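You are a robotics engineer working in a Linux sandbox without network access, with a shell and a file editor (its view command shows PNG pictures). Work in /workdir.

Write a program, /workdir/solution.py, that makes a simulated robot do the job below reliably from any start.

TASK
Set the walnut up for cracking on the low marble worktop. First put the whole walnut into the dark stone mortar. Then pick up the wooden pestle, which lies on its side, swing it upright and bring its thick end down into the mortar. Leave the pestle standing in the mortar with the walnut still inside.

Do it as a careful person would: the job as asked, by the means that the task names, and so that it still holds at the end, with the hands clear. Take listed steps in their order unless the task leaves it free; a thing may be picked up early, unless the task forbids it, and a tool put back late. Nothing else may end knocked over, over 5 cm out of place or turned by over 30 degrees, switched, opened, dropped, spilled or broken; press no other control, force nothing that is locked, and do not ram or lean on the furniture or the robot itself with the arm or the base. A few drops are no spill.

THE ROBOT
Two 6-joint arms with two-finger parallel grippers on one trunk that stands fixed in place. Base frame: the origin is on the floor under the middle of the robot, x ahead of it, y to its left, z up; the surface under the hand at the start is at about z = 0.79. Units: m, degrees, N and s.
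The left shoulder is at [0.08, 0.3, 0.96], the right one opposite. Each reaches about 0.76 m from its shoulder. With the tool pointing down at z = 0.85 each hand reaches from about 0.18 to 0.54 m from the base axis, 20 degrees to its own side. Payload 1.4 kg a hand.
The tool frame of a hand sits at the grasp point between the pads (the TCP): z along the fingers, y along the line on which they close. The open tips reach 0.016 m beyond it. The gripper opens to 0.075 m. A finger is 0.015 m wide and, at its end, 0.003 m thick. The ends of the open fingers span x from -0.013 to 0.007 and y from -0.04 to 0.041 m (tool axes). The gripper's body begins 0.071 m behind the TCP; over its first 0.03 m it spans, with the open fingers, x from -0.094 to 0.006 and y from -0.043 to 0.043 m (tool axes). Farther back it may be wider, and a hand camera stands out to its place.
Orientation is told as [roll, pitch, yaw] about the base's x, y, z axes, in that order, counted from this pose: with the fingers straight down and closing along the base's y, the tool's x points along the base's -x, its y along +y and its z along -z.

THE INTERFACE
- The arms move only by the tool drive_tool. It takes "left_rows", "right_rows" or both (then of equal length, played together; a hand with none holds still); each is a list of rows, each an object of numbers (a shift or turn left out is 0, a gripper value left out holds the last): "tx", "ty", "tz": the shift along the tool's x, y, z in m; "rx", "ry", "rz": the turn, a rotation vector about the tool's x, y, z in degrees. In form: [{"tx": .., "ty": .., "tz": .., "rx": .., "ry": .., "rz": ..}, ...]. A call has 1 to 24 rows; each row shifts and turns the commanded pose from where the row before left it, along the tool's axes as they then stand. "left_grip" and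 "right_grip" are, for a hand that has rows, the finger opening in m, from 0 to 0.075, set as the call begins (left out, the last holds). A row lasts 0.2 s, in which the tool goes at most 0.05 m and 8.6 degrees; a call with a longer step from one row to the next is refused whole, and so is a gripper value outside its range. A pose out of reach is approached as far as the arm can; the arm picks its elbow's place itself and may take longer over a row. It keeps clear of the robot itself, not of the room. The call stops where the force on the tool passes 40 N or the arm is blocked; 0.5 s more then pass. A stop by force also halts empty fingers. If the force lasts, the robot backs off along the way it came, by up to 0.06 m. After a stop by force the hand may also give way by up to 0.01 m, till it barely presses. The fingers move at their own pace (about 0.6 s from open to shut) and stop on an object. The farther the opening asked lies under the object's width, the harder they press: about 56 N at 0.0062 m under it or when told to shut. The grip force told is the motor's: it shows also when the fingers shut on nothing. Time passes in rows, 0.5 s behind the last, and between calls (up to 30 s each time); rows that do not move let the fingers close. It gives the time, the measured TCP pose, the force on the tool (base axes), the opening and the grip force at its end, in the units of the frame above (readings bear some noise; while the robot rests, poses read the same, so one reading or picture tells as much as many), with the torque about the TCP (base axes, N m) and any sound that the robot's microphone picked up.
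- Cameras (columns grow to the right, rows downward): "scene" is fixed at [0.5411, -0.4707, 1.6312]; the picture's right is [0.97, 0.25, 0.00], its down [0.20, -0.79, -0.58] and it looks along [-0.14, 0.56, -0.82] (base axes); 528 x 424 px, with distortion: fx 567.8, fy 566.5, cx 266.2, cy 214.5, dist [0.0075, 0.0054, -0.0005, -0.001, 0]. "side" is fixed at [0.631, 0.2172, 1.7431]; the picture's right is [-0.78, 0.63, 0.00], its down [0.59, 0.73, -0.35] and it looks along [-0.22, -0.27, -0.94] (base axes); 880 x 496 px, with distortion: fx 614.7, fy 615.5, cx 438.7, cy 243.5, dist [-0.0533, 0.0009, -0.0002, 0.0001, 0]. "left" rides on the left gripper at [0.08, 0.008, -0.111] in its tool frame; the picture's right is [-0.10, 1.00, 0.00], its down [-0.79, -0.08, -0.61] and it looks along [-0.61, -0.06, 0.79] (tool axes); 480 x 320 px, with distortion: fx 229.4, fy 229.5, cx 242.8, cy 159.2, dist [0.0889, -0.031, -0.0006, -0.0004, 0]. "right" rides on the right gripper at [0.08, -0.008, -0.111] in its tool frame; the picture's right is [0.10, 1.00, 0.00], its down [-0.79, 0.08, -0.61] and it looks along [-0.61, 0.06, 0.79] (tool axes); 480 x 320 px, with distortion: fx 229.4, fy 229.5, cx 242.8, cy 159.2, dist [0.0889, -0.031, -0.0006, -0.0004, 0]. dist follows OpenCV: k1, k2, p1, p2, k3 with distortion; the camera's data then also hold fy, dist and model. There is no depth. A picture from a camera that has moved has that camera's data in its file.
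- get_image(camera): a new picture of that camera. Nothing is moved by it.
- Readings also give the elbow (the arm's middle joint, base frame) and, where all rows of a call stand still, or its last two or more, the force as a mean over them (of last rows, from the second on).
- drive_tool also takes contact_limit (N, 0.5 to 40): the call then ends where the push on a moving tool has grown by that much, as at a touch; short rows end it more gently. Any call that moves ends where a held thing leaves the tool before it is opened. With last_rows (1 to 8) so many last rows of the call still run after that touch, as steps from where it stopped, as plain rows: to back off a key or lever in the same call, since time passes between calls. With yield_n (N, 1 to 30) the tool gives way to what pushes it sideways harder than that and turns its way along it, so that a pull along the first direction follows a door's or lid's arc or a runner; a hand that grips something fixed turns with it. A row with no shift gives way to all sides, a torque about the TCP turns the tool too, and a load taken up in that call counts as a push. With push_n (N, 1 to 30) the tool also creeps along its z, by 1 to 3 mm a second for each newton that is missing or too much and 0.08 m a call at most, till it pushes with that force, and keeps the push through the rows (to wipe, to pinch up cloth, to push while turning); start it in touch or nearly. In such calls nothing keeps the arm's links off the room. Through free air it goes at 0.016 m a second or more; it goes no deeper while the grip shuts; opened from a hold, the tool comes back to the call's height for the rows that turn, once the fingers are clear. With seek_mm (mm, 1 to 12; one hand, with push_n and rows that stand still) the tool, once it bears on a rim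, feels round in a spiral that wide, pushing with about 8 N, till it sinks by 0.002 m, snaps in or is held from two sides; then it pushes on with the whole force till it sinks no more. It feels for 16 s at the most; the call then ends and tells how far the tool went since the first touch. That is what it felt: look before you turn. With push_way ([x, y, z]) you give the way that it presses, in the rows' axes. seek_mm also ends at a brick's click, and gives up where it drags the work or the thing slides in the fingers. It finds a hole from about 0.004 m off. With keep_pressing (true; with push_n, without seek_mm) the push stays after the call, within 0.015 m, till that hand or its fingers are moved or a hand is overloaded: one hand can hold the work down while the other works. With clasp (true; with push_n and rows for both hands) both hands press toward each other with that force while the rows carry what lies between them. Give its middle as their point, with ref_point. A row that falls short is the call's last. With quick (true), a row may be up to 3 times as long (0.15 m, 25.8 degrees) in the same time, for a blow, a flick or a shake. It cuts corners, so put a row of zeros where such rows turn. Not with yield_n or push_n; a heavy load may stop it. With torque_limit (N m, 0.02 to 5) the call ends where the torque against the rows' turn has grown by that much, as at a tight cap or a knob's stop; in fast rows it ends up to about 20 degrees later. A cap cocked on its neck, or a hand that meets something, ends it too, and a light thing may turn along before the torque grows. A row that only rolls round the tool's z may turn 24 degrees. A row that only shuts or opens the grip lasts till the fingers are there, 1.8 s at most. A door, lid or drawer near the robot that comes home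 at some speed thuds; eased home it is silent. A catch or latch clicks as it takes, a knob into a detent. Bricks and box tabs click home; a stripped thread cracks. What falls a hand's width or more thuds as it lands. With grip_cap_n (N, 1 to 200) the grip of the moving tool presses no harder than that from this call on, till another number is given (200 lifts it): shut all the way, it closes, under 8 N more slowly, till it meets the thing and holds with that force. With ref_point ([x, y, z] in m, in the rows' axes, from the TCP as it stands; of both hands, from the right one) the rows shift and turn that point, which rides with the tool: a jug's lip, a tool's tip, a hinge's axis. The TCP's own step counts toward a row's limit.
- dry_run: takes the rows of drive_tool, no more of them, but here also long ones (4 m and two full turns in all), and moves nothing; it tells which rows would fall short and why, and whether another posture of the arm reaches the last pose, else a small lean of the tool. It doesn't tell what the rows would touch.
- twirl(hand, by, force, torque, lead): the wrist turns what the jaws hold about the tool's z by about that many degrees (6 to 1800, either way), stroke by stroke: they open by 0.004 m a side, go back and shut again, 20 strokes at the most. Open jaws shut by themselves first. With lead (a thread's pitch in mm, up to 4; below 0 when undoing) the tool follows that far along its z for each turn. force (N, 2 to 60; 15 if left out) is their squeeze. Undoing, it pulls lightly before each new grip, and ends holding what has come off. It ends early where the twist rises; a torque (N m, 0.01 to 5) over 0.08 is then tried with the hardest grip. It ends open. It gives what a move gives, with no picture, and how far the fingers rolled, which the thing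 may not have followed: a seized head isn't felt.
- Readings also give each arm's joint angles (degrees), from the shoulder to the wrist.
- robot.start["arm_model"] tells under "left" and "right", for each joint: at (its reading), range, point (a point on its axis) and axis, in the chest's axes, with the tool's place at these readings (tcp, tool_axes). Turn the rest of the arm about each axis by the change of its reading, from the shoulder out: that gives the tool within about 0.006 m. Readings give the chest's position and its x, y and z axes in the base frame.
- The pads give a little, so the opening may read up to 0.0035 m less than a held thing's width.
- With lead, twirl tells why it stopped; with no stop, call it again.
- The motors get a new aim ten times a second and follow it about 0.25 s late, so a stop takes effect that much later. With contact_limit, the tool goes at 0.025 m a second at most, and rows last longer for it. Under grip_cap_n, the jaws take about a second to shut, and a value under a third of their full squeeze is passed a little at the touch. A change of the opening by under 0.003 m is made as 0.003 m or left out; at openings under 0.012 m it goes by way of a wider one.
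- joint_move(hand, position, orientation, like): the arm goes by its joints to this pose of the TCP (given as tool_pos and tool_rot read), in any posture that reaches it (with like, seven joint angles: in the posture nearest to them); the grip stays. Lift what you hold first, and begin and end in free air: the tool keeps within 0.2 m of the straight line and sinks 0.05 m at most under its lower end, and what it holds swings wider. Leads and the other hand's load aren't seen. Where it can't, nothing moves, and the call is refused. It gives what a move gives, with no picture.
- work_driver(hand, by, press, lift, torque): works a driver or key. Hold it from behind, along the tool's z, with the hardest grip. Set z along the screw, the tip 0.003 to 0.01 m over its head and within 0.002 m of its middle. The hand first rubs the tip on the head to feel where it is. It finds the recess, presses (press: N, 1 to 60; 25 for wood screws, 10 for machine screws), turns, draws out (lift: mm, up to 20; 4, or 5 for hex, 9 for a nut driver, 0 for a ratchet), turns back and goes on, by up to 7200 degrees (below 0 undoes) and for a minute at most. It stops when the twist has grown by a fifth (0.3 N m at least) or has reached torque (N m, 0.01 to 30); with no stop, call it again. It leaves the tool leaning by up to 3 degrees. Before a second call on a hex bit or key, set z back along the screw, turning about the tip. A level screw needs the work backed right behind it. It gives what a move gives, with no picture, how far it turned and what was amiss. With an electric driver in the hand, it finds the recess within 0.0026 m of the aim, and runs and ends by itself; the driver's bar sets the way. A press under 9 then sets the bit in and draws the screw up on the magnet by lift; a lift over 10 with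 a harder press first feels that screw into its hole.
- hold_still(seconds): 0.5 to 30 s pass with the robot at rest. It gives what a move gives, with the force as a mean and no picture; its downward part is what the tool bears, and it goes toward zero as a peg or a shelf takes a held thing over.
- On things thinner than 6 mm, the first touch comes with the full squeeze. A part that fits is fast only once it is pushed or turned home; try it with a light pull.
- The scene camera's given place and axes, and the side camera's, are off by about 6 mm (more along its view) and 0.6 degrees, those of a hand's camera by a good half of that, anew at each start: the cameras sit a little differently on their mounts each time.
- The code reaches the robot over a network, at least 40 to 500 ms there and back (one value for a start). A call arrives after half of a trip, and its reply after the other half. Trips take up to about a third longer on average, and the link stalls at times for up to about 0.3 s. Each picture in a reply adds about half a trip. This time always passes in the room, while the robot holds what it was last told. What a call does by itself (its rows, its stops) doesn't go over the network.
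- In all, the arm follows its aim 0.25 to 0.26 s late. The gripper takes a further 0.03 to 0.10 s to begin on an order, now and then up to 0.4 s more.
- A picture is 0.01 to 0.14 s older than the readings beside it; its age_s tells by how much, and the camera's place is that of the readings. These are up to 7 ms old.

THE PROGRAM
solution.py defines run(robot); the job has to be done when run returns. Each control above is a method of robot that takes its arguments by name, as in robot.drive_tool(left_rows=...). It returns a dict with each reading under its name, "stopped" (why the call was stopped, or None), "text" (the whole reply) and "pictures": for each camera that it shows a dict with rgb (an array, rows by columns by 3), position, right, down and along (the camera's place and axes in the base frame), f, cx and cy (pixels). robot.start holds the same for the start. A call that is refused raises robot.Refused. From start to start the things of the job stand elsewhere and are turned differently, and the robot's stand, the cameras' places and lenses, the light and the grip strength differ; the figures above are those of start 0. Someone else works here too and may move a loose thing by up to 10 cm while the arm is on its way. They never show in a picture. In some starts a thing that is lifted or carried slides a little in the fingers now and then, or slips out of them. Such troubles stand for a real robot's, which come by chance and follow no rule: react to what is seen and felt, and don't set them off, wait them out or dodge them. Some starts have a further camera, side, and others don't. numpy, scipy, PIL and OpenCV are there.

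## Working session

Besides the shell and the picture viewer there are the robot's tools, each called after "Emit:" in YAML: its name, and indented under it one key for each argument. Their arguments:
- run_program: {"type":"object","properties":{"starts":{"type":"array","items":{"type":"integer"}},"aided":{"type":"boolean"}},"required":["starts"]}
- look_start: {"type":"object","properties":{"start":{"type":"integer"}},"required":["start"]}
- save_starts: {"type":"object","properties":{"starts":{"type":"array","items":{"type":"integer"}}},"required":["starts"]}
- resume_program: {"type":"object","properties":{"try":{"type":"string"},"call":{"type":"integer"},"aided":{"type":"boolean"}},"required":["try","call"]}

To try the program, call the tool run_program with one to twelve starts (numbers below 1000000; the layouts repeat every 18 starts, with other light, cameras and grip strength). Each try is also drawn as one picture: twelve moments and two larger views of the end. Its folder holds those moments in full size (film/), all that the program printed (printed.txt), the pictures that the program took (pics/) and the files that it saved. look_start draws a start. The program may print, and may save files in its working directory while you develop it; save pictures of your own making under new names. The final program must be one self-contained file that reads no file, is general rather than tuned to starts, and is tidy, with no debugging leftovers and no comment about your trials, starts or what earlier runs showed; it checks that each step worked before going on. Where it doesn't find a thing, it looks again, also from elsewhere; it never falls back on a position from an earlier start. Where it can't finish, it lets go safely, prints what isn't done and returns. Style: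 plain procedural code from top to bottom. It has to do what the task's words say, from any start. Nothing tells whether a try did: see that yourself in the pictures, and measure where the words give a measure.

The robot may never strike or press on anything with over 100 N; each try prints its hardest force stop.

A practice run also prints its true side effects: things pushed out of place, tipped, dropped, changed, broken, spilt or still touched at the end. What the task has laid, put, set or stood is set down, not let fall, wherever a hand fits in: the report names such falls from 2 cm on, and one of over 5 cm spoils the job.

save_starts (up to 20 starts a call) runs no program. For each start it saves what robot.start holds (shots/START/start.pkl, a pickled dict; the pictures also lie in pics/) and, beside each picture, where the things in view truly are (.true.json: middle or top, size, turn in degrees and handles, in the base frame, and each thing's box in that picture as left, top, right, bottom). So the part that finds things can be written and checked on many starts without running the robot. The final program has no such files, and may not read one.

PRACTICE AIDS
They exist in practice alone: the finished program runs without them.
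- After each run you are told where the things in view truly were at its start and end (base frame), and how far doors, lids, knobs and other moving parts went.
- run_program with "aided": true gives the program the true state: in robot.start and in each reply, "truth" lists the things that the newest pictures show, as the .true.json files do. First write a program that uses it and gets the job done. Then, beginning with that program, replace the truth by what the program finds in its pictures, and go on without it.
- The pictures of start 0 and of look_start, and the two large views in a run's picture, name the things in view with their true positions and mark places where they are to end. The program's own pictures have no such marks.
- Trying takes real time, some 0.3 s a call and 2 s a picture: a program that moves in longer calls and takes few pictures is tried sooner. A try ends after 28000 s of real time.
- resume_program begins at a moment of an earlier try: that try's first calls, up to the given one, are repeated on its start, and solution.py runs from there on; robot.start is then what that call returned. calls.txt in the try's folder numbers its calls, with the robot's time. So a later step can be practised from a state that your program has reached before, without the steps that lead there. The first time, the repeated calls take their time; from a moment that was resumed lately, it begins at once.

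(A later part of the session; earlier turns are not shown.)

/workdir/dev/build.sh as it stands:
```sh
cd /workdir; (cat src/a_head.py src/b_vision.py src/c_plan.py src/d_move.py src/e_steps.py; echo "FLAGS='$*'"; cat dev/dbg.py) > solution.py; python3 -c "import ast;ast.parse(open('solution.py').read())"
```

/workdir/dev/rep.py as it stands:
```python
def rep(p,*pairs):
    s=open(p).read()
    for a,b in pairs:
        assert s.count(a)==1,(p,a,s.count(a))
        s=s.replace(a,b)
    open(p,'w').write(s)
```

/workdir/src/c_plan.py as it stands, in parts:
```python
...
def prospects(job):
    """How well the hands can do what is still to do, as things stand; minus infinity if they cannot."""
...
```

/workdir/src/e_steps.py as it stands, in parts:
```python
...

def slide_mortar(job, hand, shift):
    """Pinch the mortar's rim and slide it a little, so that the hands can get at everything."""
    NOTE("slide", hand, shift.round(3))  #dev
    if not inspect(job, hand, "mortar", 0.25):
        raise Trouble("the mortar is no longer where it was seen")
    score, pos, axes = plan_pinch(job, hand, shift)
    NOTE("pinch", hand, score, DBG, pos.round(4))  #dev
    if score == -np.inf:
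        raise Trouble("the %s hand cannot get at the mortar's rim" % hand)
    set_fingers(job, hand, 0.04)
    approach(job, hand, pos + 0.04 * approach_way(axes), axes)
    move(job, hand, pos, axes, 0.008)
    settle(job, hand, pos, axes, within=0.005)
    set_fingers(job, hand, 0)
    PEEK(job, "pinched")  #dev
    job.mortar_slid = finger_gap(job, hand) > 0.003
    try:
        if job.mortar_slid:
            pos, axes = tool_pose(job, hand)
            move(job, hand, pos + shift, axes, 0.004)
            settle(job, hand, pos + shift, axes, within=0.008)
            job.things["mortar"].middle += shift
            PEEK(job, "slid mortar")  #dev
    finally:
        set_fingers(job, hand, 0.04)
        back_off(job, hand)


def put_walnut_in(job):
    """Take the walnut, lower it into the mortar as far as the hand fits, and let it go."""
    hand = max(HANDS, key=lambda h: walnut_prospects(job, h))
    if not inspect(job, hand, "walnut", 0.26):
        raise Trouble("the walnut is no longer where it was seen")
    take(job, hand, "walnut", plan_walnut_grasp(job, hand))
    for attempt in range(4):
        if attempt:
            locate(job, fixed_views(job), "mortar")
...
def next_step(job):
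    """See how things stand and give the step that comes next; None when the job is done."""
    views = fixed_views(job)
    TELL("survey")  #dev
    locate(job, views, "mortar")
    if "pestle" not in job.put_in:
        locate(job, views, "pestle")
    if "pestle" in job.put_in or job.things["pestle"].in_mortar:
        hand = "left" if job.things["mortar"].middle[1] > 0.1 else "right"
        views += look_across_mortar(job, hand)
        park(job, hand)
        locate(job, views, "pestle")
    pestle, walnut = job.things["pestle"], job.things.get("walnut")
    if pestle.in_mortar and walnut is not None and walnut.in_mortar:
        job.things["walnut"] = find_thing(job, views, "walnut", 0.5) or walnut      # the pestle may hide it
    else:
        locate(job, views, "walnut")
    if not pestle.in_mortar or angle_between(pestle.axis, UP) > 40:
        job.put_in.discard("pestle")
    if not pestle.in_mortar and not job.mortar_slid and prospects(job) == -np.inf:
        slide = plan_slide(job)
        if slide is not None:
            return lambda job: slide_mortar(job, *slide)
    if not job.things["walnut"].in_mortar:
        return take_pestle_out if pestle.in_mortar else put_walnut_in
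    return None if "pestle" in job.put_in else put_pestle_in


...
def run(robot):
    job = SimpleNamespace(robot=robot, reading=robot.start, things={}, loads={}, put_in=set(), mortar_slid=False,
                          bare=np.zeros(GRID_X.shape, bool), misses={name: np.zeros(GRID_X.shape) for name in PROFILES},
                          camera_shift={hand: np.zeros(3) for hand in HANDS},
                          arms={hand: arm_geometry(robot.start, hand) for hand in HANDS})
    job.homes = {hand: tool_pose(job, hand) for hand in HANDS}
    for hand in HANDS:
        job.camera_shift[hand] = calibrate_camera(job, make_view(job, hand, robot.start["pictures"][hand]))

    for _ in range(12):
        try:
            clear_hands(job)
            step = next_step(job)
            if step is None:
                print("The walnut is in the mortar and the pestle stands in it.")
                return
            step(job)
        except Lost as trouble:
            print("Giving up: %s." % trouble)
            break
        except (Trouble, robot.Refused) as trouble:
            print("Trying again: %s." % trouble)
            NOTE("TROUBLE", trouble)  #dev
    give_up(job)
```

```bash
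cd /workdir; cat src/c_plan.py src/d_move.py
```

```text
# ---------------------------------------------------------------- choosing poses

NO_GRASP = (-np.inf, None, None)


def room_around(job, points, ignore=(), worktop=True):
    """Distance from points to the worktop, its surroundings and the things on it."""
    x, y, z = np.moveaxis(points, -1, 0)
    room = np.minimum(np.maximum(0.41 - y, z - TOP - 0.13), np.minimum(0.95 - x, np.maximum(x - 0.13, z - 1.0)))
    if worktop:
        room = np.minimum(room, z - TOP)
    for name, thing in job.things.items():
        if name in ignore:
            continue
        if name == "mortar":
            room = np.minimum(room, mortar_distance(thing, points))
        elif name == "pestle":
            room = np.minimum(room, pestle_distance(thing, points))
        else:
            room = np.minimum(room, np.linalg.norm(points - thing.middle, axis=-1) - MIDDLE["walnut"])
    return room


def hand_room(job, hand, pos, axes, gap, ignore=(), tips_may_touch=False):
    """The least room that the hand and its arm have in each of these poses."""
    points, radii = hand_balls(hand, gap)
    placed = pos[..., None, :] + points @ np.swapaxes(axes, -1, -2)
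    room = room_around(job, placed, ignore, worktop=False) - radii
    above = placed[..., 2] - TOP - radii
    room = np.minimum(room, np.where(tips_may_touch & (points[:, 2] > -0.035), 1.0, above)).min(-1)
    _, _, links, link_radii = forward(job.arms[hand], inverse(job.arms[hand], pos, axes)[0])
    room = np.minimum(room, (room_around(job, links[..., 7:, :], ignore) - link_radii[7:]).min(-1))
    idle, idle_radii = robot_balls(job, other(hand))
    mine = np.concatenate([links, placed[..., ::3, :]], -2)
    apart = cKDTree(idle).query(mine)
    return np.minimum(room, (apart[0] - idle_radii[apart[1]] - np.r_[link_radii, radii[::3]]).min(-1) - 0.015)


def in_sight(job, pos, axes, point):
    """Whether the hand's camera sees a point past the mortar, in each of these poses."""
    if "mortar" not in job.things:
        return np.ones(pos.shape[:-1], bool)
    line = np.linspace(pos + axes @ EYE, point, 25)
    return mortar_distance(job.things["mortar"], line).min(0) > 0.012


def spare_reach(job, hand, pos, axes):
    return inverse(job.arms[hand], pos, axes)[1]


def bearing(job, hand, point):
    x, y = (point - job.arms[hand].base)[:2]
    return np.degrees(np.arctan2(y, x))


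def raised(job, hand, pos, axes, height):
    """Poses lifted by the shoulder alone, which keeps them within reach."""
    joints = inverse(job.arms[hand], pos, axes)[0]
    joints[..., 1] -= np.degrees(height / np.linalg.norm(pos - job.arms[hand].base, axis=-1))
    return forward(job.arms[hand], joints)[:2]


def plan_view(job, hand, point, distance, slant=(0, 90)):
    """A pose above the mortar's height from which the hand's camera sees this point.

    Its view is so many degrees off the vertical as slant says, or as near to that as the arm gets.
    """
    rolls, sides = ((0, -60, 60, -108, 108), (0, -0.3, 0.3, -0.55, 0.55)) if slant[1] < 45 else ((0,), (0,))
    distances = distance + np.array([0, 0.03, 0.06, 0.1, 0.15])
    swing, pitch, far, roll, side = combinations((-30, -15, 0, 15, 30), range(0, 71, 5), distances, rolls, sides)
    axes = aim(bearing(job, hand, point) + swing, pitch, roll)
    ray = np.einsum("nij,nj->ni", axes, unit(np.c_[np.full_like(side, -0.38), side, np.full_like(side, 0.92)]))
    pos = point - far[:, None] * ray - axes @ EYE
    cost = pitch + np.abs(swing) + np.abs(roll) / 2 + 20 * np.abs(side) + 300 * far
    cost += 200 * (point[2] < TOP + 0.02) * ~in_sight(job, pos, axes, point)
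    off_vertical = np.degrees(np.arccos(-ray[:, 2]))
    cost += 12 * np.abs(off_vertical - np.clip(off_vertical, *slant))
    good = (spare_reach(job, hand, pos, axes) > 6) & (pos[:, 2] > RIM + 0.03)
    pos, axes, cost = pos[good], axes[good], cost[good]
    good = hand_room(job, hand, pos, axes, OPEN) > (0.06 if other(hand) in job.loads else 0.025)
    if not good.any():
        raise Trouble("the %s hand finds no place to look from" % hand)
    best = np.where(good, cost, np.inf).argmin()
    return pos[best], axes[best]


def grasp_position(point, axes):
    """Where the tool goes to take this point of a thing between its pads, the tips clear of the worktop."""
    tips = np.array(finger_section(0.015, 0.05, 1) + finger_section(0.015, 0.05, -1))
    pos = point - axes @ PAD
    lowest = pos[..., 2] + (tips @ np.swapaxes(axes, -1, -2))[..., 2].min(-1)
    short = np.maximum(point[..., 2] - 0.0125 - lowest, 0) * (point[..., 2] < TOP + 0.04)
    return pos - (short / np.maximum(-axes[..., 2, 2], 0.5))[..., None] * axes[..., 2]


def approach_way(axes):
    """The way along which the open hand backs off from a grasp: rearwards and up, between its fingers' planes."""
    return unit(UP - axes[..., 1] * axes[..., 2:, 1] - axes[..., 2])


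def rate_grasps(job, hand, name, points, axes):
    """Score grasps by their reach and their room on the way in; those that are not possible get minus infinity."""
    pos = grasp_position(points, axes)
    spare, room, seen = np.inf, np.inf, 0.0
    for back in (0.0, 0.025, 0.05):
        there = pos + back * approach_way(axes)
        seen += in_sight(job, there, axes, points) / 3
        spare = np.minimum(spare, spare_reach(job, hand, there, axes))
        room = np.minimum(room, hand_room(job, hand, there, axes, OPENING[name], ignore=(name,), tips_may_touch=True))
    score = np.minimum(spare, 12) / 12 + np.minimum(room, 0.025) / 0.012 + seen - 1
    return np.where((spare > 3) & (room > 0.004), score, -np.inf)


def plan_walnut_grasp(job, hand):
    """The best grasp of the walnut, as (score, place on the walnut, tool axes)."""
    walnut = job.things["walnut"]
    swing, pitch, roll = combinations(range(-120, 121, 15), range(0, 61, 5), range(-105, 106, 15))
    axes = aim(bearing(job, hand, walnut.middle) + swing, pitch, roll)
    axes = axes[(np.abs(axes[:, 2, 1]) < 0.25) & (axes[:, 2, 0] < 0.3)]
    score = rate_grasps(job, hand, "walnut", walnut.middle, axes)
    twist = np.abs(inverse(job.arms[hand], walnut.middle, axes)[0][:, 4:]).sum(-1)
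    askew = np.abs(axes[:, 2, 1])
    score -= 2.0 * (1 + axes[:, 2, 2]) + 3 * askew + (askew > 0.14) + twist / 300 + 0.2 * np.abs(axes[:, :, 1] @ walnut.axis)
    return score.max(), MIDDLE["walnut"], axes[score.argmax()]


def plan_walnut_release(job, hand, grip):
    """How the walnut, held at grip in the tool, gets deepest into the mortar.

    Gives the cost of that way (the lower the better), and the tool's place over the rim, its place at the end and its axes.
    """
    mortar = job.things["mortar"]
    azimuth = bearing(job, hand, mortar.middle)
    pitch, ahead, height = combinations(range(15, 86, 5), np.arange(-0.025, 0.021, 0.005),
                                        np.arange(FLOOR + 0.02, RIM + 0.025, 0.004))
    axes = aim(azimuth, pitch)
    walnut = np.c_[np.tile(mortar.middle[:2], (len(pitch), 1)), height] + ahead[:, None] * heading(azimuth)
    pos, way = walnut - axes @ grip, approach_way(axes)
    over = pos + way * ((RIM + 0.04 - height) / way[:, 2])[:, None]
    room = hand_room(job, hand, pos, axes, 0.042)
    spare = np.minimum(spare_reach(job, hand, pos, axes), spare_reach(job, hand, over, axes))
    good = (mortar_distance(mortar, walnut) > 0.021) & (spare > 3) & (room > 0.0065)
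    cost = height - 0.7 * np.minimum(room, 0.014) + 0.2 * np.abs(ahead) + 0.0015 * np.maximum(12 - spare, 0)
    cost = np.where(good, cost, np.inf)
    best = cost.argmin()
    DBG[:] = [float(x) for x in (height[best].round(3), pitch[best], ahead[best].round(3), room[best].round(3), spare[best].round())]  #dev
    return cost[best], over[best], pos[best], axes[best]


def holding(load, foot, axis, fingers):
    """Tool poses that hold a load with its lower end at foot and along axis, the fingers pointing as near as may be."""
    ahead = unit(UP - load.axis * load.axis[2])
    own = np.stack([load.axis, ahead, np.cross(load.axis, ahead)], -1)
    fingers = unit(fingers - axis * (fingers * axis).sum(-1, keepdims=True))
    axis = np.broadcast_to(axis, fingers.shape)
    axes = np.stack([axis, fingers, np.cross(axis, fingers)], -1) @ own.T
    return foot - axes @ along_axis(load, 0.0), axes


def pestle_in_hand(place, tilt):
    """The pestle in tool axes, held at this place with the fingers tilted towards its thin end."""
    axis = leaning(90.0 - tilt, heading(180.0))
    return thing_at("pestle", PAD - (place - MIDDLE["pestle"]) * axis, axis)


def stand_pose(job, load, azimuth, side, stage):
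    """The tool's pose at a stage of the pestle's way in, the fingers towards azimuth and the foot towards side."""
    offset, height, lean = stage
    foot = np.r_[job.things["mortar"].middle[:2], FLOOR + height] + offset * heading(side)
    return holding(load, foot, leaning(lean, heading(side)), heading(azimuth))


def plan_stand(job, hand, load, avoid=np.zeros(3)):
    """How best to stand the held pestle in the mortar, its foot away from avoid: (score, azimuth, side)."""
    towards = bearing(job, hand, job.things["mortar"].middle)
    swing, side = combinations(range(-60, 61, 15), range(-180, 180, 30))
    poses = [stand_pose(job, load, towards + swing, towards + side, stage) for stage in (OVER, AT_WALL, DOWN, LEANED)]
    pos, axes = poses[-1]
    spare, room = np.inf, np.inf
    for pos, axes in poses + [(pos + 0.06 * approach_way(axes), axes)]:
        spare = np.minimum(spare, spare_reach(job, hand, pos, axes))
        room = np.minimum(room, hand_room(job, hand, pos, axes, 0.05, ignore=("pestle", "walnut")))
    score = np.minimum(spare, 20) / 16 + np.minimum(room, 0.025) / 0.012 - np.abs(swing) / 150
    score += 0.2 * np.abs(heading(side - swing)[:, 1]) - heading(towards + side) @ avoid
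    score = np.where((spare > 3) & (room > 0.004), score, -np.inf)
    best = (score + np.minimum(spare, 35) / 25).argmax()       # the soft arm may need more reach than planned
    DBG[:] = [float(x) for x in (swing[best], side[best], spare[best].round(), room[best].round(3))]  #dev
    return score[best], towards + swing[best], towards + side[best]


def pestle_grasps(job, hand, places):
    """The possible grasps of the pestle, the best first, as (score, place on the pestle, tool axes)."""
    pestle = job.things["pestle"]
    if pestle.axis[2] > 0.4:
        place, tilt, swing = combinations(places, range(-30, 31, 10), range(-60, 61, 20))
        fingers = heading(bearing(job, hand, pestle.middle) + swing)
        axes = np.array([holding(pestle_in_hand(*hold), pestle.middle, pestle.axis, way)[1]
                         for *hold, way in zip(place, tilt, fingers)])
    else:
        place, flip, tilt = combinations(places, (0, 180), range(-10, 51, 5))
        axes = aim(np.degrees(np.arctan2(pestle.axis[1], pestle.axis[0])) + flip, tilt)
    score = rate_grasps(job, hand, "pestle", along_axis(pestle, place), axes) - np.abs(tilt) / 60
    return [(score[k], place[k], axes[k]) for k in np.argsort(-score) if score[k] > -np.inf]


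def plan_fetch(job, hand):
    """The best grasp for merely moving the pestle, near its middle if that can be had."""
    for places in ((0.09, 0.1, 0.115), (0.07, 0.14, 0.16), (0.05, 0.175)):
        grasps = pestle_grasps(job, hand, places)
        if grasps:
            return grasps[0]
    return NO_GRASP


def plan_pestle_grasp(job, hand):
    """The grasp from which the pestle is best stood in the mortar, as (score, place on the pestle, tool axes)."""
    pestle, best = job.things["pestle"], NO_GRASP
    for score, place, axes in pestle_grasps(job, hand, (0.14, 0.16) if pestle.in_mortar else (WAIST, 0.14))[:16]:
        load = in_tool(pestle, grasp_position(along_axis(pestle, place), axes), axes)
        score += plan_stand(job, hand, load)[0] - 15 * (place - WAIST)
        if score > best[0]:
            best = (score, place, axes)
    return best


def plan_rest(job, hand, load, taker):
    """The tool's pose for laying its load on bare worktop, where the taker can grasp it from straight above."""
    x, y, yaw = combinations(np.arange(0.42, 0.59, 0.02), np.arange(-0.22, 0.35, 0.02), range(-180, 180, 15))
    place = WAIST if load.name == "pestle" else MIDDLE["walnut"]
    point = np.c_[x, y, np.full_like(x, TOP + 0.0155)]
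    axis = unit(heading(yaw) - 0.03 * UP)
    line = point[:, None] + (np.linspace(0, 2 * MIDDLE[load.name], 8) - place)[:, None] * axis[:, None]
    pos, axes = holding(load, line[:, 0], axis, -UP)
    good = (line[..., 0].min(1) > 0.40) & (room_around(job, line, worktop=False).min(1) > 0.05)
    good &= (spare_reach(job, hand, pos, axes) > 3) & (spare_reach(job, taker, point, aim(yaw, 20)) > 3)
    point, yaw, line, pos, axes = point[good], yaw[good], line[good], pos[good], axes[good]
    bare = cv2.blur(job.bare.astype(np.float32), (21, 21))
    cells = (line[..., 1::-1] - [GRID_Y[0, 0], GRID_X[0, 0]]) / CELL
    again = np.max([rate_grasps(job, taker, load.name, point, aim(yaw, tilt)) - (tilt + 5) / 20 for tilt in (-5, 3, 20)], 0)
    here, here_axes = tool_pose(job, hand)
    score = rate_grasps(job, hand, load.name, pos + axes @ PAD + 0.012 * UP, axes) + again + 2 * sample(bare, cells).min(1)
    score -= 2 * np.linalg.norm(pos - here, axis=-1) + 0.3 * (1 - axes[:, :, 1] @ here_axes[:, 1])
    if not np.isfinite(score).any():
        raise Trouble("there is no free place for the %s" % load.name)
    best = score.argmax()
    DBG[:] = [point[best].round(2).tolist(), float(yaw[best]), again[best].round(2), sample(bare, cells).min(1)[best].round(2)]  #dev
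    return pos[best], axes[best]


def walnut_prospects(job, hand):
    """How well a hand can take the walnut and get it into the mortar; minus infinity if it cannot."""
    return plan_walnut_grasp(job, hand)[0] - 50 * plan_walnut_release(job, hand, PAD)[0]


def prospects(job):
    """How well the hands can do what is still to do, as things stand; minus infinity if they cannot."""
    score = max(plan_fetch(job, hand)[0] for hand in HANDS)
    score += max(plan_stand(job, hand, pestle_in_hand(WAIST, 0))[0] for hand in HANDS)
    if not job.things["walnut"].in_mortar:
        score += max(walnut_prospects(job, hand) for hand in HANDS)
    return score


def plan_pinch(job, hand, shift):
    """The best pinch of the mortar's rim for sliding it by shift, as (score, tool position, tool axes)."""
    side, across, pitch = combinations(range(0, 360, 15), (-90, 90), range(0, 76, 5))
    axes = aim(side + across, pitch)
    pos = along_axis(job.things["mortar"], 0.102) + 0.058 * heading(side) - axes @ PAD
    places = [pos, pos + shift, pos + 0.04 * approach_way(axes)]
    spare = np.min([spare_reach(job, hand, place, axes) for place in places], 0)
    room = hand_room(job, hand, pos, axes, 0.04)
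    score = np.where((spare > 3) & (room > 0.004), np.minimum(spare, 20) / 10 - pitch / 60, -np.inf)
    best = score.argmax()
    DBG[:] = [float(x) for x in (side[best], across[best], pitch[best], spare[best].round(), room[best].round(3))]  #dev
    return score[best], pos[best], axes[best]


def plan_slide(job):
    """The hand and the shift of the mortar that give the best prospects; None if no shift helps."""
    mortar, best, plan = job.things["mortar"], -np.inf, None
    carried = ["mortar"] + [name for name, thing in job.things.items() if thing.in_mortar]
    for shift in SLIDE * heading(np.arange(0, 360, 20)):
        moved = thing_at("mortar", mortar.middle + shift, UP)
        on_worktop = (moved.middle[:2] >= np.minimum((0.42, -0.22), mortar.middle[:2])).all()
        if not on_worktop or room_around(job, along_axis(moved, 0.016), carried, worktop=False) < 0.055:
            continue
        score, hand = max((plan_pinch(job, hand, shift)[0], hand) for hand in HANDS)
        if score > -np.inf:
            score += prospects(SimpleNamespace(**{**vars(job), "things": {**job.things, "mortar": moved}}))
        if score > best:
            best, plan = score, (hand, shift)
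    return plan
DBG = []  #dev


# ---------------------------------------------------------------- moving

def rows_through(pos, axes, poses, step, swing):
    """Rows that lead the tool from a pose through the given poses."""
    rows = []
    for next_pos, next_axes in poses:
        rotation = Rotation.from_matrix(axes.T @ next_axes).as_rotvec(degrees=True)
        count = int(max(1, np.ceil(np.linalg.norm(next_pos - pos) / step), np.ceil(np.linalg.norm(rotation) / swing)))
        for _ in range(count):
            values = np.r_[axes.T @ (next_pos - pos) / count, rotation / count]
            rows.append(dict(zip(("tx", "ty", "tz", "rx", "ry", "rz"), map(float, values))))
            axes = axes @ Rotation.from_rotvec(rotation / count, degrees=True).as_matrix()
        pos = next_pos
    return rows


def drive(job, hand, rows, **options):
    """Play rows with one hand, and check that nothing stopped it and that it still has its load."""
    for first in range(0, len(rows), 24):
        job.reading = job.robot.drive_tool(**{hand + "_rows": rows[first:first + 24]}, **options)
        TRACE(job, hand, rows[first:first + 24], options)  #dev
        stopped = job.reading["stopped"]
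        if stopped and hand in job.loads:
            job.reading = job.robot.drive_tool(**{hand + "_rows": [{}] * 6, hand + "_grip": 0.0}, grip_cap_n=GRIP)
            TRACE(job, hand, [], {})  #dev
        if hand in job.loads and finger_gap(job, hand) < 0.012:
            raise Trouble("the %s slipped out of the %s hand" % (job.loads.pop(hand).name, hand))
        if stopped:
            raise Trouble("the %s hand was stopped (%s)" % (hand, stopped))


def move(job, hand, pos, axes, step=0.01):
    """Move the tool straight to a pose."""
    drive(job, hand, rows_through(*tool_pose(job, hand), [(pos, axes)], step, 4.0))


def settle(job, hand, pos, axes, within):
    """Make up for what the soft joints have left undone of a move in free air."""
    for _ in range(2):
        here, here_axes = tool_pose(job, hand)
        if np.linalg.norm(here - pos) > within or Rotation.from_matrix(here_axes.T @ axes).magnitude() > 0.05:
            move(job, hand, pos, axes)


def press_down(job, hand, rows, shift=np.zeros(3)):
    """Sink until the load bears lightly on something, and slide it by shift meanwhile."""
    pos, axes = tool_pose(job, hand)
    slide = rows_through(pos, axes, [(pos + shift, axes)], 0.0015, 1.0)
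    drive(job, hand, slide + [{}] * (rows - len(slide)), push_n=3, push_way=list(map(float, axes.T @ -UP)))


def set_fingers(job, hand, gap, force=200):
    drive(job, hand, [{}] * 4, **{hand + "_grip": float(np.clip(gap, 0, OPEN))}, grip_cap_n=force)


def path_room(job, hand, joints):
    """At each point of a path, the room that the hand, its arm and its load have, and their height over the worktop."""
    pos, axes, _, _ = forward(job.arms[hand], joints)
    room = hand_room(job, hand, pos, axes, finger_gap(job, hand))
    points, radii = hand_balls(hand, finger_gap(job, hand))
    if hand in job.loads:
        load = job.loads[hand]
        line = along_axis(load, np.linspace(0.015, 2 * MIDDLE[load.name] - 0.015, 9))
        room = np.minimum(room, (room_around(job, pos[:, None] + line @ np.swapaxes(axes, 1, 2)) - 0.018).min(-1))
        points, radii = np.vstack([points, line]), np.r_[radii, np.full(len(line), 0.018)]
    return room, pos[:, 2] + (axes[:, 2] @ points.T - radii).min(-1) - TOP


def travel(job, hand, pos, axes):
    """Go to a pose by way of the joints, over whatever stands between."""
    arm = job.arms[hand]
    here, here_axes = tool_pose(job, hand)
    start, goal = inverse(arm, here, here_axes)[0], inverse(arm, pos, axes)[0]
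    start[1:] = np.clip(start[1:], arm.ranges[:, 0] + 2, arm.ranges[:, 1] - 2)
    end_room, end_height = path_room(job, hand, np.array([start, goal]))
    options = []
    for lifts in sorted(itertools.product((0, 4, 9, 16, 26), repeat=2), key=sum):
        corners = [start, start - [0, lifts[0], 0, 0, 0, 0], goal - [0, lifts[1], 0, 0, 0, 0], goal]
        path = [start]
        for a, b in zip(corners[:-1], corners[1:]):
            count = 4 * int(np.ceil(np.max(np.abs(b - a) / [3, 3, 4, 5, 5, 6])))
            path += [a + (b - a) * (k + 1) / count for k in range(count)]
        places, turns, _, _ = forward(arm, np.array(path))
        room, height = path_room(job, hand, np.array(path))
        away = np.linalg.norm(places[:, None] - [here, pos], axis=-1)
        tight = np.max(np.minimum((end_room + 0.15 * away).min(1), 0.03) - 0.004 - room)
        low = np.max(np.minimum((end_height + 0.4 * away).min(1), RIM + 0.015 - TOP) - 0.01 - height)
        options.append((max(tight, 0) + 0.2 * max(low, 0), tight, list(zip(places[4::4], turns[4::4]))))
        if options[-1][0] == 0:
            break
    _, tight, poses = min(options, key=lambda option: option[0])
    NOTE("  travel", len(options), round(tight, 3), end_room.round(3))  #dev
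    if tight > 0.02:
        raise Trouble("there is no free way for the %s hand" % hand)
    drive(job, hand, rows_through(here, here_axes, poses, 0.045, 8.0))
    settle(job, hand, pos, axes, within=0.012)


def park(job, hand):
    """Take a hand out of the way and out of the cameras' view of the work."""
    pos, axes = job.homes[hand]
    if np.linalg.norm(tool_pose(job, hand)[0] - pos) > 0.1:
        travel(job, hand, *raised(job, hand, pos, axes, 0.06))
```

```bash
cd /workdir; rm -rf src_v7; cp -r src src_v7; python3 - <<'E'
import re
def cut(path, a, b):
    s=open(path).read()
    i=s.index(a); j=s.index(b,i)
    open(path,'w').write(s[:i]+s[j:])
import sys
sys.path.insert(0,'dev')
from rep import rep
cut('src/c_plan.py','\n\ndef prospects(job):','DBG = []  #dev')
cut('src/e_steps.py','def slide_mortar(','def put_walnut_in(')
cut('src/e_steps.py','    if not pestle.in_mortar and not job.mortar_slid','    if not job.things["walnut"].in_mortar:\n        return take_pestle_out')
cut('src/a_head.py','SLIDE = ','SAGS = ')
rep('src/e_steps.py',(' put_in=set(), mortar_slid=False,',' put_in=set(),'))
E
tail -12 src/c_plan.py; diff -r src_v6 src | head -150; sh dev/build.sh; grep -n "slid\b\|SLIDE\|plan_pinch\|plan_slide" solution.py
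```

```text
    score -= 2 * np.linalg.norm(pos - here, axis=-1) + 0.3 * (1 - axes[:, :, 1] @ here_axes[:, 1])
    if not np.isfinite(score).any():
        raise Trouble("there is no free place for the %s" % load.name)
    best = score.argmax()
    DBG[:] = [point[best].round(2).tolist(), float(yaw[best]), again[best].round(2), sample(bare, cells).min(1)[best].round(2)]  #dev
    return pos[best], axes[best]


def walnut_prospects(job, hand):
    """How well a hand can take the walnut and get it into the mortar; minus infinity if it cannot."""
    return plan_walnut_grasp(job, hand)[0] - 50 * plan_walnut_release(job, hand, PAD)[0]
DBG = []  #dev
diff -r src_v6/c_plan.py src/c_plan.py
119c119
<     swing, pitch, roll = combinations(range(-90, 91, 15), range(0, 61, 5), range(-90, 91, 15))
---
>     swing, pitch, roll = combinations(range(-120, 121, 15), range(0, 61, 5), range(-105, 106, 15))
121c121
<     axes = axes[(np.abs(axes[:, 2, 1]) < 0.14) & (axes[:, 2, 0] < 0.3)]
---
>     axes = axes[(np.abs(axes[:, 2, 1]) < 0.25) & (axes[:, 2, 0] < 0.3)]
124c124,125
<     score -= 2.0 * (1 + axes[:, 2, 2]) + 3 * np.abs(axes[:, 2, 1]) + twist / 300 + 0.2 * np.abs(axes[:, :, 1] @ walnut.axis)
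---
>     askew = np.abs(axes[:, 2, 1])
>     score -= 2.0 * (1 + axes[:, 2, 2]) + 3 * askew + (askew > 0.14) + twist / 300 + 0.2 * np.abs(axes[:, :, 1] @ walnut.axis)
248a250,254
> 
> 
> def walnut_prospects(job, hand):
>     """How well a hand can take the walnut and get it into the mortar; minus infinity if it cannot."""
>     return plan_walnut_grasp(job, hand)[0] - 50 * plan_walnut_release(job, hand, PAD)[0]
diff -r src_v6/e_steps.py src/e_steps.py
103c103
<     What is in the mortar is corrected along with the mortar.
---
>     What is in the mortar is corrected along with the mortar, and the mortar along with the walnut beside it.
110c110,111
<     fit = find_in_view(look(job, hand), name, around(thing.middle, 0.14))
---
>     view = look(job, hand)
>     fit = find_in_view(view, name, around(thing.middle, 0.14))
120a122,126
>     if name == "walnut":
>         beside = find_in_view(view, "mortar", around(job.things["mortar"].middle, 0.14))
>         SHOW("beside", beside)  #dev
>         if beside is not None and certainty(beside) > 0.4:
>             job.things["mortar"].middle[:2] = beside.middle[:2]
137a144,154
> def approach(job, hand, pos, axes):
>     """Travel to a low pose by way of one above the mortar's height, and see at both that the mortar has not been moved."""
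>     above = raised(job, hand, pos, axes, max(RIM + 0.045 - pos[2], 0.02))
>     for pose in (above, (pos, axes)):
>         travel(job, hand, *pose)
>         if not mortar_in_place(job, fixed_views(job)):
>             move(job, hand, *above)
>             locate(job, fixed_views(job), "mortar")
>             raise Trouble("the mortar has been moved")
> 
> 
203,205c220
<             travel(job, hand, pos, axes)
<             if not mortar_in_place(job, fixed_views(job)):
<                 raise Trouble("the mortar has been moved")
---
>             approach(job, hand, pos, axes)
243c258
<     travel(job, hand, pos + 0.03 * UP, axes)
---
>     approach(job, hand, pos + 0.03 * UP, axes)
255c270
<     hand = min(HANDS, key=lambda h: min(plan_walnut_release(job, h, PAD)[0], 1.0) - 0.02 * plan_walnut_grasp(job, h)[0])
---
>     hand = max(HANDS, key=lambda h: walnut_prospects(job, h))
1347:        PEEK(job, "slid %s" % (foot_of(job, hand) - np.r_[job.things["mortar"].middle[:2], FLOOR]).round(3))  #dev
1560:            AWK['n']+=1; hand=max(HANDS,key=lambda h:plan_pinch(job,h,d)[0])
1563:                finally: job.mortar_slid=False
```

Emit:
run_program:
  starts: [172187,522801,17,35]

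```text
start 172187: the program ran to its end; ended at 182 s after 116 calls; force stops 0; side effects: none; picture: runs/023_start172187/film.png
truly, at the start (base frame, m): walnut middle [0.595, -0.103, 0.806], turned 146.0 degrees; stone mortar middle [0.471, -0.015, 0.848], turned -74.0 degrees; pestle middle [0.55, 0.2, 0.807], turned 0.0 degrees; curtain ring middle [0.332, 0.226, 0.7], slid to 0.0 (shut 0.0, open 0.159); pecorino piece middle [0.62, -0.34, 0.825], turned -96.0 degrees; pecorino piece middle [0.62, -0.4, 0.825], turned -82.0 degrees; wooden board middle [0.65, -0.37, 0.8], turned -90.0 degrees; curtain ring middle [0.332, 0.105, 0.7], slid to 0.0 (shut 0.0, open 0.239); dry bread crust middle [0.675, -0.34, 0.825], turned -98.0 degrees; dry bread crust middle [0.675, -0.4, 0.825], turned -95.0 degrees; bowl middle [0.665, -0.65, 0.821], turned 103.0 degrees
truly, at the end (base frame, m): walnut middle [0.461, 0.062, 0.835], turned 99.0 degrees; stone mortar middle [0.456, 0.08, 0.848], turned -71.0 degrees; pestle middle [0.463, 0.122, 0.915], turned -139.0 degrees; pecorino piece middle [0.62, -0.34, 0.825], turned -96.0 degrees; pecorino piece middle [0.62, -0.4, 0.825], turned -82.0 degrees; wooden board middle [0.65, -0.37, 0.8], turned -90.0 degrees; dry bread crust middle [0.675, -0.34, 0.825], turned -98.0 degrees; dry bread crust middle [0.675, -0.4, 0.825], turned -95.0 degrees
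truly, parts that move: curtain ring slides from 0 (shut) to 159 (open) mm: 0 at the start, 0 to 0 on the way, 0 at the end; curtain ring slides from 0 (shut) to 239 (open) mm: 0 at the start, 0 to 0 on the way, 0 at the end; curtain ring slides from 0 (shut) to 80 (open) mm: 0 at the start, 0 to 0 on the way, 0 at the end
Trying again: the mortar has been moved.
The walnut is in the mortar and the pestle stands in it.

start 522801: the program ran to its end; ended at 142 s after 100 calls; force stops 0; side effects: none; picture: runs/023_start522801/film.png
truly, at the start (base frame, m): walnut middle [0.486, -0.223, 0.806], turned -131.0 degrees; stone mortar middle [0.463, -0.109, 0.848], turned 11.0 degrees; pestle middle [0.5, 0.1, 0.807], turned 0.0 degrees; curtain ring middle [0.282, -0.302, 0.7], slid to 0.0 (shut 0.0, open 0.478); curtain ring middle [0.282, 0.268, 0.7], slid to 0.0 (shut 0.0, open 0.08); curtain ring middle [0.282, -0.19, 0.7], slid to 0.0 (shut 0.0, open 0.399); curtain ring middle [0.282, -0.416, 0.7], slid to 0.0 (shut 0.0, open 0.558); pecorino piece middle [0.57, -0.5, 0.825], turned -82.0 degrees; dry bread crust middle [0.625, -0.44, 0.825], turned -98.0 degrees; wooden board middle [0.6, -0.47, 0.8], turned -90.0 degrees; curtain ring middle [0.282, 0.126, 0.7], slid to 0.0 (shut 0.0, open 0.159); dry bread crust middle [0.625, -0.5, 0.825], turned -95.0 degrees; curtain ring middle [0.282, 0.635, 0.87], slid to 0.0 (shut 0.0, open 0.08)
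truly, at the end (base frame, m): walnut middle [0.482, -0.113, 0.835], turned 123.0 degrees; stone mortar middle [0.463, -0.109, 0.848], turned 11.0 degrees; pestle middle [0.425, -0.126, 0.915], turned 97.0 degrees; pecorino piece middle [0.57, -0.44, 0.825], turned -96.0 degrees; curtain ring middle [0.282, -0.302, 0.7], slid to 0.0 (shut 0.0, open 0.478); curtain ring middle [0.282, 0.268, 0.7], slid to 0.0 (shut 0.0, open 0.08); pecorino piece middle [0.57, -0.5, 0.825], turned -82.0 degrees; dry bread crust middle [0.625, -0.44, 0.825], turned -98.0 degrees; curtain ring middle [0.282, -0.19, 0.7], slid to 0.0 (shut 0.0, open 0.399); wooden board middle [0.6, -0.47, 0.8], turned -90.0 degrees; curtain ring middle [0.282, -0.416, 0.7], slid to 0.0 (shut 0.0, open 0.558); dry bread crust middle [0.625, -0.5, 0.825], turned -95.0 degrees; curtain ring middle [0.282, 0.126, 0.7], slid to 0.0 (shut 0.0, open 0.159); curtain ring middle [0.282, -0.505, 0.7], slid to 0.0 (shut 0.0, open 0.638); curtain ring middle [0.282, 0.635, 0.87], slid to 0.0 (shut 0.0, open 0.08)
truly, parts that move: curtain ring slides from 0 (shut) to 478 (open) mm: 0 at the start, 0 to 0 on the way, 0 at the end; curtain ring slides from 0 (shut) to 80 (open) mm: 0 at the start, 0 to 0 on the way, 0 at the end; curtain ring slides from 0 (shut) to 399 (open) mm: 0 at the start, 0 to 0 on the way, 0 at the end; curtain ring slides from 0 (shut) to 558 (open) mm: 0 at the start, 0 to 0 on the way, 0 at the end; curtain ring slides from 0 (shut) to 159 (open) mm: 0 at the start, 0 to 0 on the way, 0 at the end; curtain ring slides from 0 (shut) to 718 (open) mm: 0 at the start, 0 to 0 on the way, 0 at the end; curtain ring slides from 0 (shut) to 638 (open) mm: 0 at the start, 0 to 0 on the way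, 0 at the end
The walnut is in the mortar and the pestle stands in it.

start 17: the program ran to its end; ended at 155 s after 112 calls; force stops 0; side effects: none; picture: runs/023_start17/film.png
truly, at the start (base frame, m): walnut middle [0.595, -0.103, 0.806], turned 146.0 degrees; stone mortar middle [0.471, -0.015, 0.848], turned -74.0 degrees; pestle middle [0.55, 0.2, 0.807], turned 0.0 degrees; curtain ring middle [0.332, -0.316, 0.7], slid to 0.0 (shut 0.0, open 0.558); pecorino piece middle [0.62, -0.34, 0.825], turned -96.0 degrees; pecorino piece middle [0.62, -0.4, 0.825], turned -82.0 degrees; wooden board middle [0.65, -0.37, 0.8], turned -90.0 degrees; curtain ring middle [0.332, 0.105, 0.7], slid to 0.0 (shut 0.0, open 0.239); dry bread crust middle [0.675, -0.34, 0.825], turned -98.0 degrees; dry bread crust middle [0.675, -0.4, 0.825], turned -95.0 degrees; curtain ring middle [0.332, 0.735, 0.87], slid to 0.0 (shut 0.0, open 0.08); bowl middle [0.665, -0.65, 0.821], turned 103.0 degrees
truly, at the end (base frame, m): walnut middle [0.441, -0.032, 0.836], turned 159.0 degrees; stone mortar middle [0.43, -0.048, 0.848], turned -76.0 degrees; pestle middle [0.409, -0.084, 0.915], turned 116.0 degrees; pecorino piece middle [0.62, -0.34, 0.825], turned -96.0 degrees; curtain ring middle [0.332, -0.316, 0.7], slid to 0.0 (shut 0.0, open 0.558); pecorino piece middle [0.62, -0.4, 0.825], turned -82.0 degrees; wooden board middle [0.65, -0.37, 0.8], turned -90.0 degrees; dry bread crust middle [0.675, -0.34, 0.825], turned -98.0 degrees; dry bread crust middle [0.675, -0.4, 0.825], turned -95.0 degrees; curtain ring middle [0.332, 0.735, 0.87], slid to 0.0 (shut 0.0, open 0.08)
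truly, parts that move: curtain ring slides from 0 (shut) to 558 (open) mm: 0 at the start, 0 to 0 on the way, 0 at the end; curtain ring slides from 0 (shut) to 239 (open) mm: 0 at the start, 0 to 0 on the way, 0 at the end; curtain ring slides from 0 (shut) to 80 (open) mm: 0 at the start, 0 to 0 on the way, 0 at the end; curtain ring slides from 0 (shut) to 638 (open) mm: 0 at the start, 0 to 0 on the way, 0 at the end; curtain ring slides from 0 (shut) to 159 (open) mm: 0 at the start, 0 to 0 on the way, 0 at the end; curtain ring slides from 0 (shut) to 399 (open) mm: 0 at the start, 0 to 0 on the way, 0 at the end
Trying again: the mortar has been moved.
The walnut is in the mortar and the pestle stands in it.

start 35: the program ran to its end; ended at 172 s after 114 calls; force stops 0; side effects: none; picture: runs/023_start35/film.png
truly, at the start (base frame, m): walnut middle [0.595, -0.103, 0.806], turned 146.0 degrees; stone mortar middle [0.471, -0.015, 0.848], turned -74.0 degrees; pestle middle [0.55, 0.2, 0.807], turned 0.0 degrees; curtain ring middle [0.332, -0.316, 0.7], slid to 0.0 (shut 0.0, open 0.558); pecorino piece middle [0.62, -0.34, 0.825], turned -96.0 degrees; pecorino piece middle [0.62, -0.4, 0.825], turned -82.0 degrees; wooden board middle [0.65, -0.37, 0.8], turned -90.0 degrees; curtain ring middle [0.332, 0.105, 0.7], slid to 0.0 (shut 0.0, open 0.239); dry bread crust middle [0.675, -0.34, 0.825], turned -98.0 degrees; curtain ring middle [0.332, -0.09, 0.7], slid to 0.0 (shut 0.0, open 0.399); dry bread crust middle [0.675, -0.4, 0.825], turned -95.0 degrees; bowl middle [0.665, -0.65, 0.821], turned 103.0 degrees
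truly, at the end (base frame, m): walnut middle [0.434, -0.088, 0.836], turned 131.0 degrees; stone mortar middle [0.422, -0.1, 0.848], turned -72.0 degrees; pestle middle [0.393, -0.13, 0.915], turned 121.0 degrees; pecorino piece middle [0.62, -0.34, 0.825], turned -96.0 degrees; curtain ring middle [0.332, -0.316, 0.7], slid to 0.0 (shut 0.0, open 0.558); pecorino piece middle [0.62, -0.4, 0.825], turned -82.0 degrees; wooden board middle [0.65, -0.37, 0.8], turned -90.0 degrees; dry bread crust middle [0.675, -0.34, 0.825], turned -98.0 degrees; dry bread crust middle [0.675, -0.4, 0.825], turned -95.0 degrees
truly, parts that move: curtain ring slides from 0 (shut) to 558 (open) mm: 0 at the start, 0 to 0 on the way, 0 at the end; curtain ring slides from 0 (shut) to 239 (open) mm: 0 at the start, 0 to 0 on the way, 0 at the end; curtain ring slides from 0 (shut) to 399 (open) mm: 0 at the start, 0 to 0 on the way, 0 at the end; curtain ring slides from 0 (shut) to 478 (open) mm: 0 at the start, 0 to 0 on the way, 0 at the end; curtain ring slides from 0 (shut) to 80 (open) mm: 0 at the start, 0 to 0 on the way, 0 at the end; curtain ring slides from 0 (shut) to 159 (open) mm: 0 at the start, 0 to 0 on the way, 0 at the end; curtain ring slides from 0 (shut) to 319 (open) mm: 0 at the start, 0 to 0 on the way, 0 at the end
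Trying again: the mortar has been moved.
The walnut is in the mortar and the pestle stands in it.
```

View /workdir/runs/023_start172187/film.png

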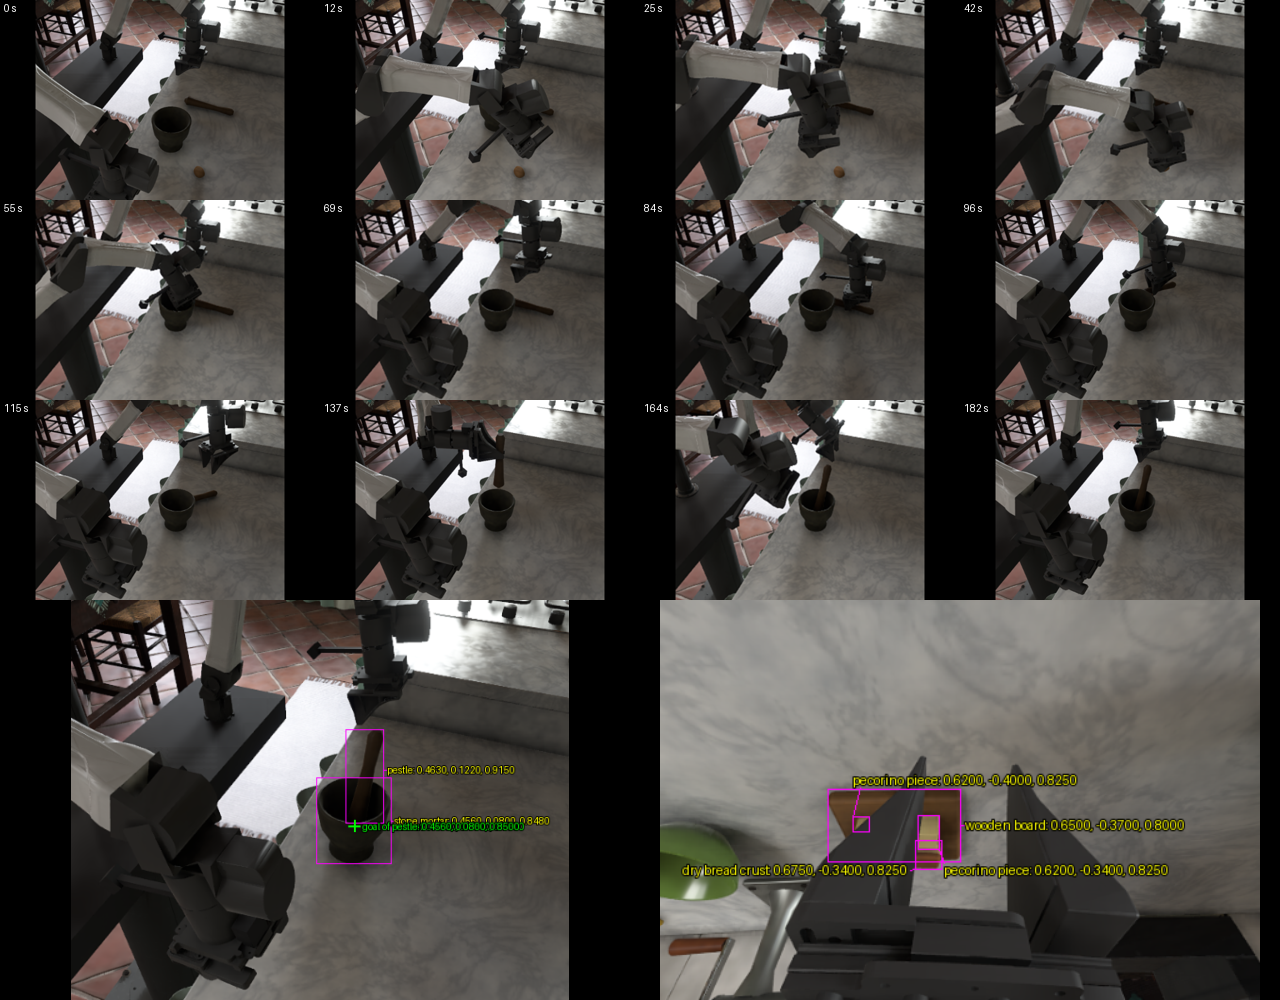

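```bash
cd /workdir; cat dev/tr.sh; ls runs/023_start172187 runs/023_start522801; grep -n "TROUBLE\|still?\|close\|beside\|located" runs/023_start172187/trace.txt | cut -c1-170 | head -60
```

```text
# tr.sh run [pattern-from] : trace without drive lines
grep -v "^    c\|^  travel" runs/$1/trace.txt | sed 's/ y[-0-9.]* t/ t/g; s/ z\[[^]]*\]//g' | cut -c1-${2:-190}
runs/023_start172187:
calls.txt
film
film.png
log.pkl
pics
printed.txt
solution.py
trace.txt

runs/023_start522801:
calls.txt
film
film.png
log.pkl
pics
printed.txt
solution.py
trace.txt
4:located False #1 mortar [ 0.4698 -0.0163  0.848 ] [0. 0. 1.] q 0.00 
7:located False #1 pestle [0.5521 0.197  0.8065] [ 1.   -0.   -0.03] q 0.00 
10:located False #1 walnut [ 0.5949 -0.1052  0.8055] [-0.59  0.81  0.  ] q 0.00 
13:close #2 walnut [ 0.6002 -0.0994  0.814 ] [ 0.74 -0.67  0.04] q 0.96 seen 1.00 fill 0.92 apart 1.00 strain 1.7 
14:beside none #2
18:still? scene 0.012 #4 mortar [ 4.697e-01 -1.000e-04  8.501e-01] [-0.  0.  1.] q 0.30 seen 0.32 fill 0.32 apart 1.00 strain 0.4 
19:still? side 0.005 #4 mortar [ 0.4764 -0.0266  0.8522] [0. 0. 1.] q 0.14 seen 1.00 fill 0.09 apart 0.84 strain 0.2 
22:located False #6 mortar [0.4594 0.0738 0.848 ] [0. 0. 1.] q 0.00 
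23:TROUBLE the mortar has been moved
29:located False #8 mortar [0.4549 0.0791 0.848 ] [0. 0. 1.] q 0.00 
32:located False #8 pestle [0.5507 0.1983 0.8065] [ 1.   -0.   -0.03] q 0.00 
35:located False #8 walnut [ 0.5945 -0.1047  0.8055] [-0.53  0.84  0.  ] q 0.00 
38:close #9 walnut [ 0.6009 -0.0988  0.8131] [-0.64  0.77  0.  ] q 0.98 seen 1.00 fill 0.92 apart 1.00 strain 1.5 
39:beside none #9
43:still? scene 0.001 #11 mortar [0.4501 0.0843 0.8493] [-0. -0.  1.] q 0.68 seen 0.21 fill 0.93 apart 1.00 strain 0.0 
44:still? side 0.003 #11 mortar [0.4594 0.0739 0.8551] [0. 0. 1.] q 1.00 seen 1.00 fill 0.95 apart 1.00 strain 0.7 
47:still? scene 0.000 #13 mortar [0.4496 0.0852 0.8493] [-0. -0.  1.] q 0.55 seen 0.17 fill 0.97 apart 1.00 strain 0.0 
48:still? side 0.003 #13 mortar [0.4594 0.0739 0.8552] [0. 0. 1.] q 1.00 seen 1.00 fill 0.95 apart 1.00 strain 0.8 
64:close #19 mortar [0.4661 0.089  0.8541] [-0.06  0.01  1.  ] q 0.70 seen 0.81 fill 0.92 apart 0.85 strain 1.6 
70:still? right 0.003 #23 mortar [0.4663 0.087  0.8557] [-0.07  0.01  1.  ] q 0.71 seen 0.53 fill 0.93 apart 0.99 strain 0.5 
71:still? scene 0.001 #23 mortar [0.4498 0.0846 0.8499] [-0. -0.  1.] q 0.89 seen 0.82 fill 0.97 apart 0.91 strain 0.2 
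72:still? side 0.001 #23 mortar [0.4598 0.0741 0.8521] [0. 0. 1.] q 0.68 seen 0.21 fill 0.99 apart 1.00 strain 0.0 
84:located False #25 mortar [0.4549 0.079  0.848 ] [0. 0. 1.] q 0.00 
87:located False #25 pestle [0.5509 0.1982 0.8065] [ 1.   -0.   -0.03] q 0.00 
89:located True #25 walnut [0.4609 0.064  0.836 ] [1. 0. 0.] q 0.00 
92:close #26 pestle [0.5497 0.2034 0.8038] [ 1.    0.02 -0.03] q 0.95 seen 0.90 fill 0.90 apart 0.99 strain 0.7 
97:still? scene 0.001 #28 mortar [0.4499 0.0842 0.8507] [-0. -0.  1.] q 0.91 seen 1.00 fill 0.93 apart 0.94 strain 0.3 
98:still? side 0.001 #28 mortar [0.4594 0.0731 0.8532] [0. 0. 1.] q 0.70 seen 1.00 fill 0.89 apart 1.00 strain 0.3 
101:still? scene 0.002 #30 mortar [0.45   0.084  0.8508] [-0. -0.  1.] q 0.91 seen 1.00 fill 0.93 apart 0.94 strain 0.3 
102:still? side 0.001 #30 mortar [0.4594 0.0731 0.8532] [0. 0. 1.] q 0.70 seen 1.00 fill 0.89 apart 1.00 strain 0.3 
119:still? scene 0.002 #36 mortar [0.4501 0.084  0.851 ] [-0. -0.  1.] q 1.00 seen 1.00 fill 0.93 apart 1.00 strain 0.3 
120:still? side 0.002 #36 mortar [0.4594 0.0733 0.8536] [0. 0. 1.] q 0.74 seen 1.00 fill 0.91 apart 1.00 strain 0.4 
123:still? scene 0.001 #38 mortar [0.45   0.0841 0.8505] [-0. -0.  1.] q 1.00 seen 0.86 fill 0.93 apart 1.00 strain 0.2 
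124:still? side 0.002 #38 mortar [0.4595 0.0735 0.8542] [0. 0. 1.] q 0.82 seen 1.00 fill 0.91 apart 1.00 strain 0.5 
132:close #39 pestle [0.4904 0.2343 0.8053] [ 0.7   0.71 -0.02] q 0.99 seen 0.93 fill 0.85 apart 1.00 strain 0.4 
137:still? scene 0.001 #41 mortar [0.4499 0.0843 0.8506] [-0. -0.  1.] q 0.93 seen 1.00 fill 0.93 apart 0.95 strain 0.2 
138:still? side 0.001 #41 mortar [0.4594 0.0731 0.8532] [0. 0. 1.] q 0.70 seen 1.00 fill 0.88 apart 1.00 strain 0.3 
141:still? scene 0.001 #43 mortar [0.4499 0.0842 0.8507] [-0. -0.  1.] q 0.93 seen 1.00 fill 0.92 apart 0.95 strain 0.2 
142:still? side 0.001 #43 mortar [0.4594 0.0731 0.8532] [0. 0. 1.] q 0.70 seen 1.00 fill 0.87 apart 1.00 strain 0.3 
161:still? scene 0.001 #49 mortar [0.45   0.0841 0.8507] [-0. -0.  1.] q 1.00 seen 0.91 fill 0.93 apart 1.00 strain 0.2 
162:still? side 0.001 #49 mortar [0.4596 0.0732 0.8528] [0. 0. 1.] q 0.72 seen 0.81 fill 0.85 apart 0.96 strain 0.2 
189:located False #52 mortar [0.454  0.0794 0.848 ] [0. 0. 1.] q 0.00 
198:located True #53 pestle [0.4585 0.1227 0.9151] [0.03 0.24 0.97] q 0.85 
```

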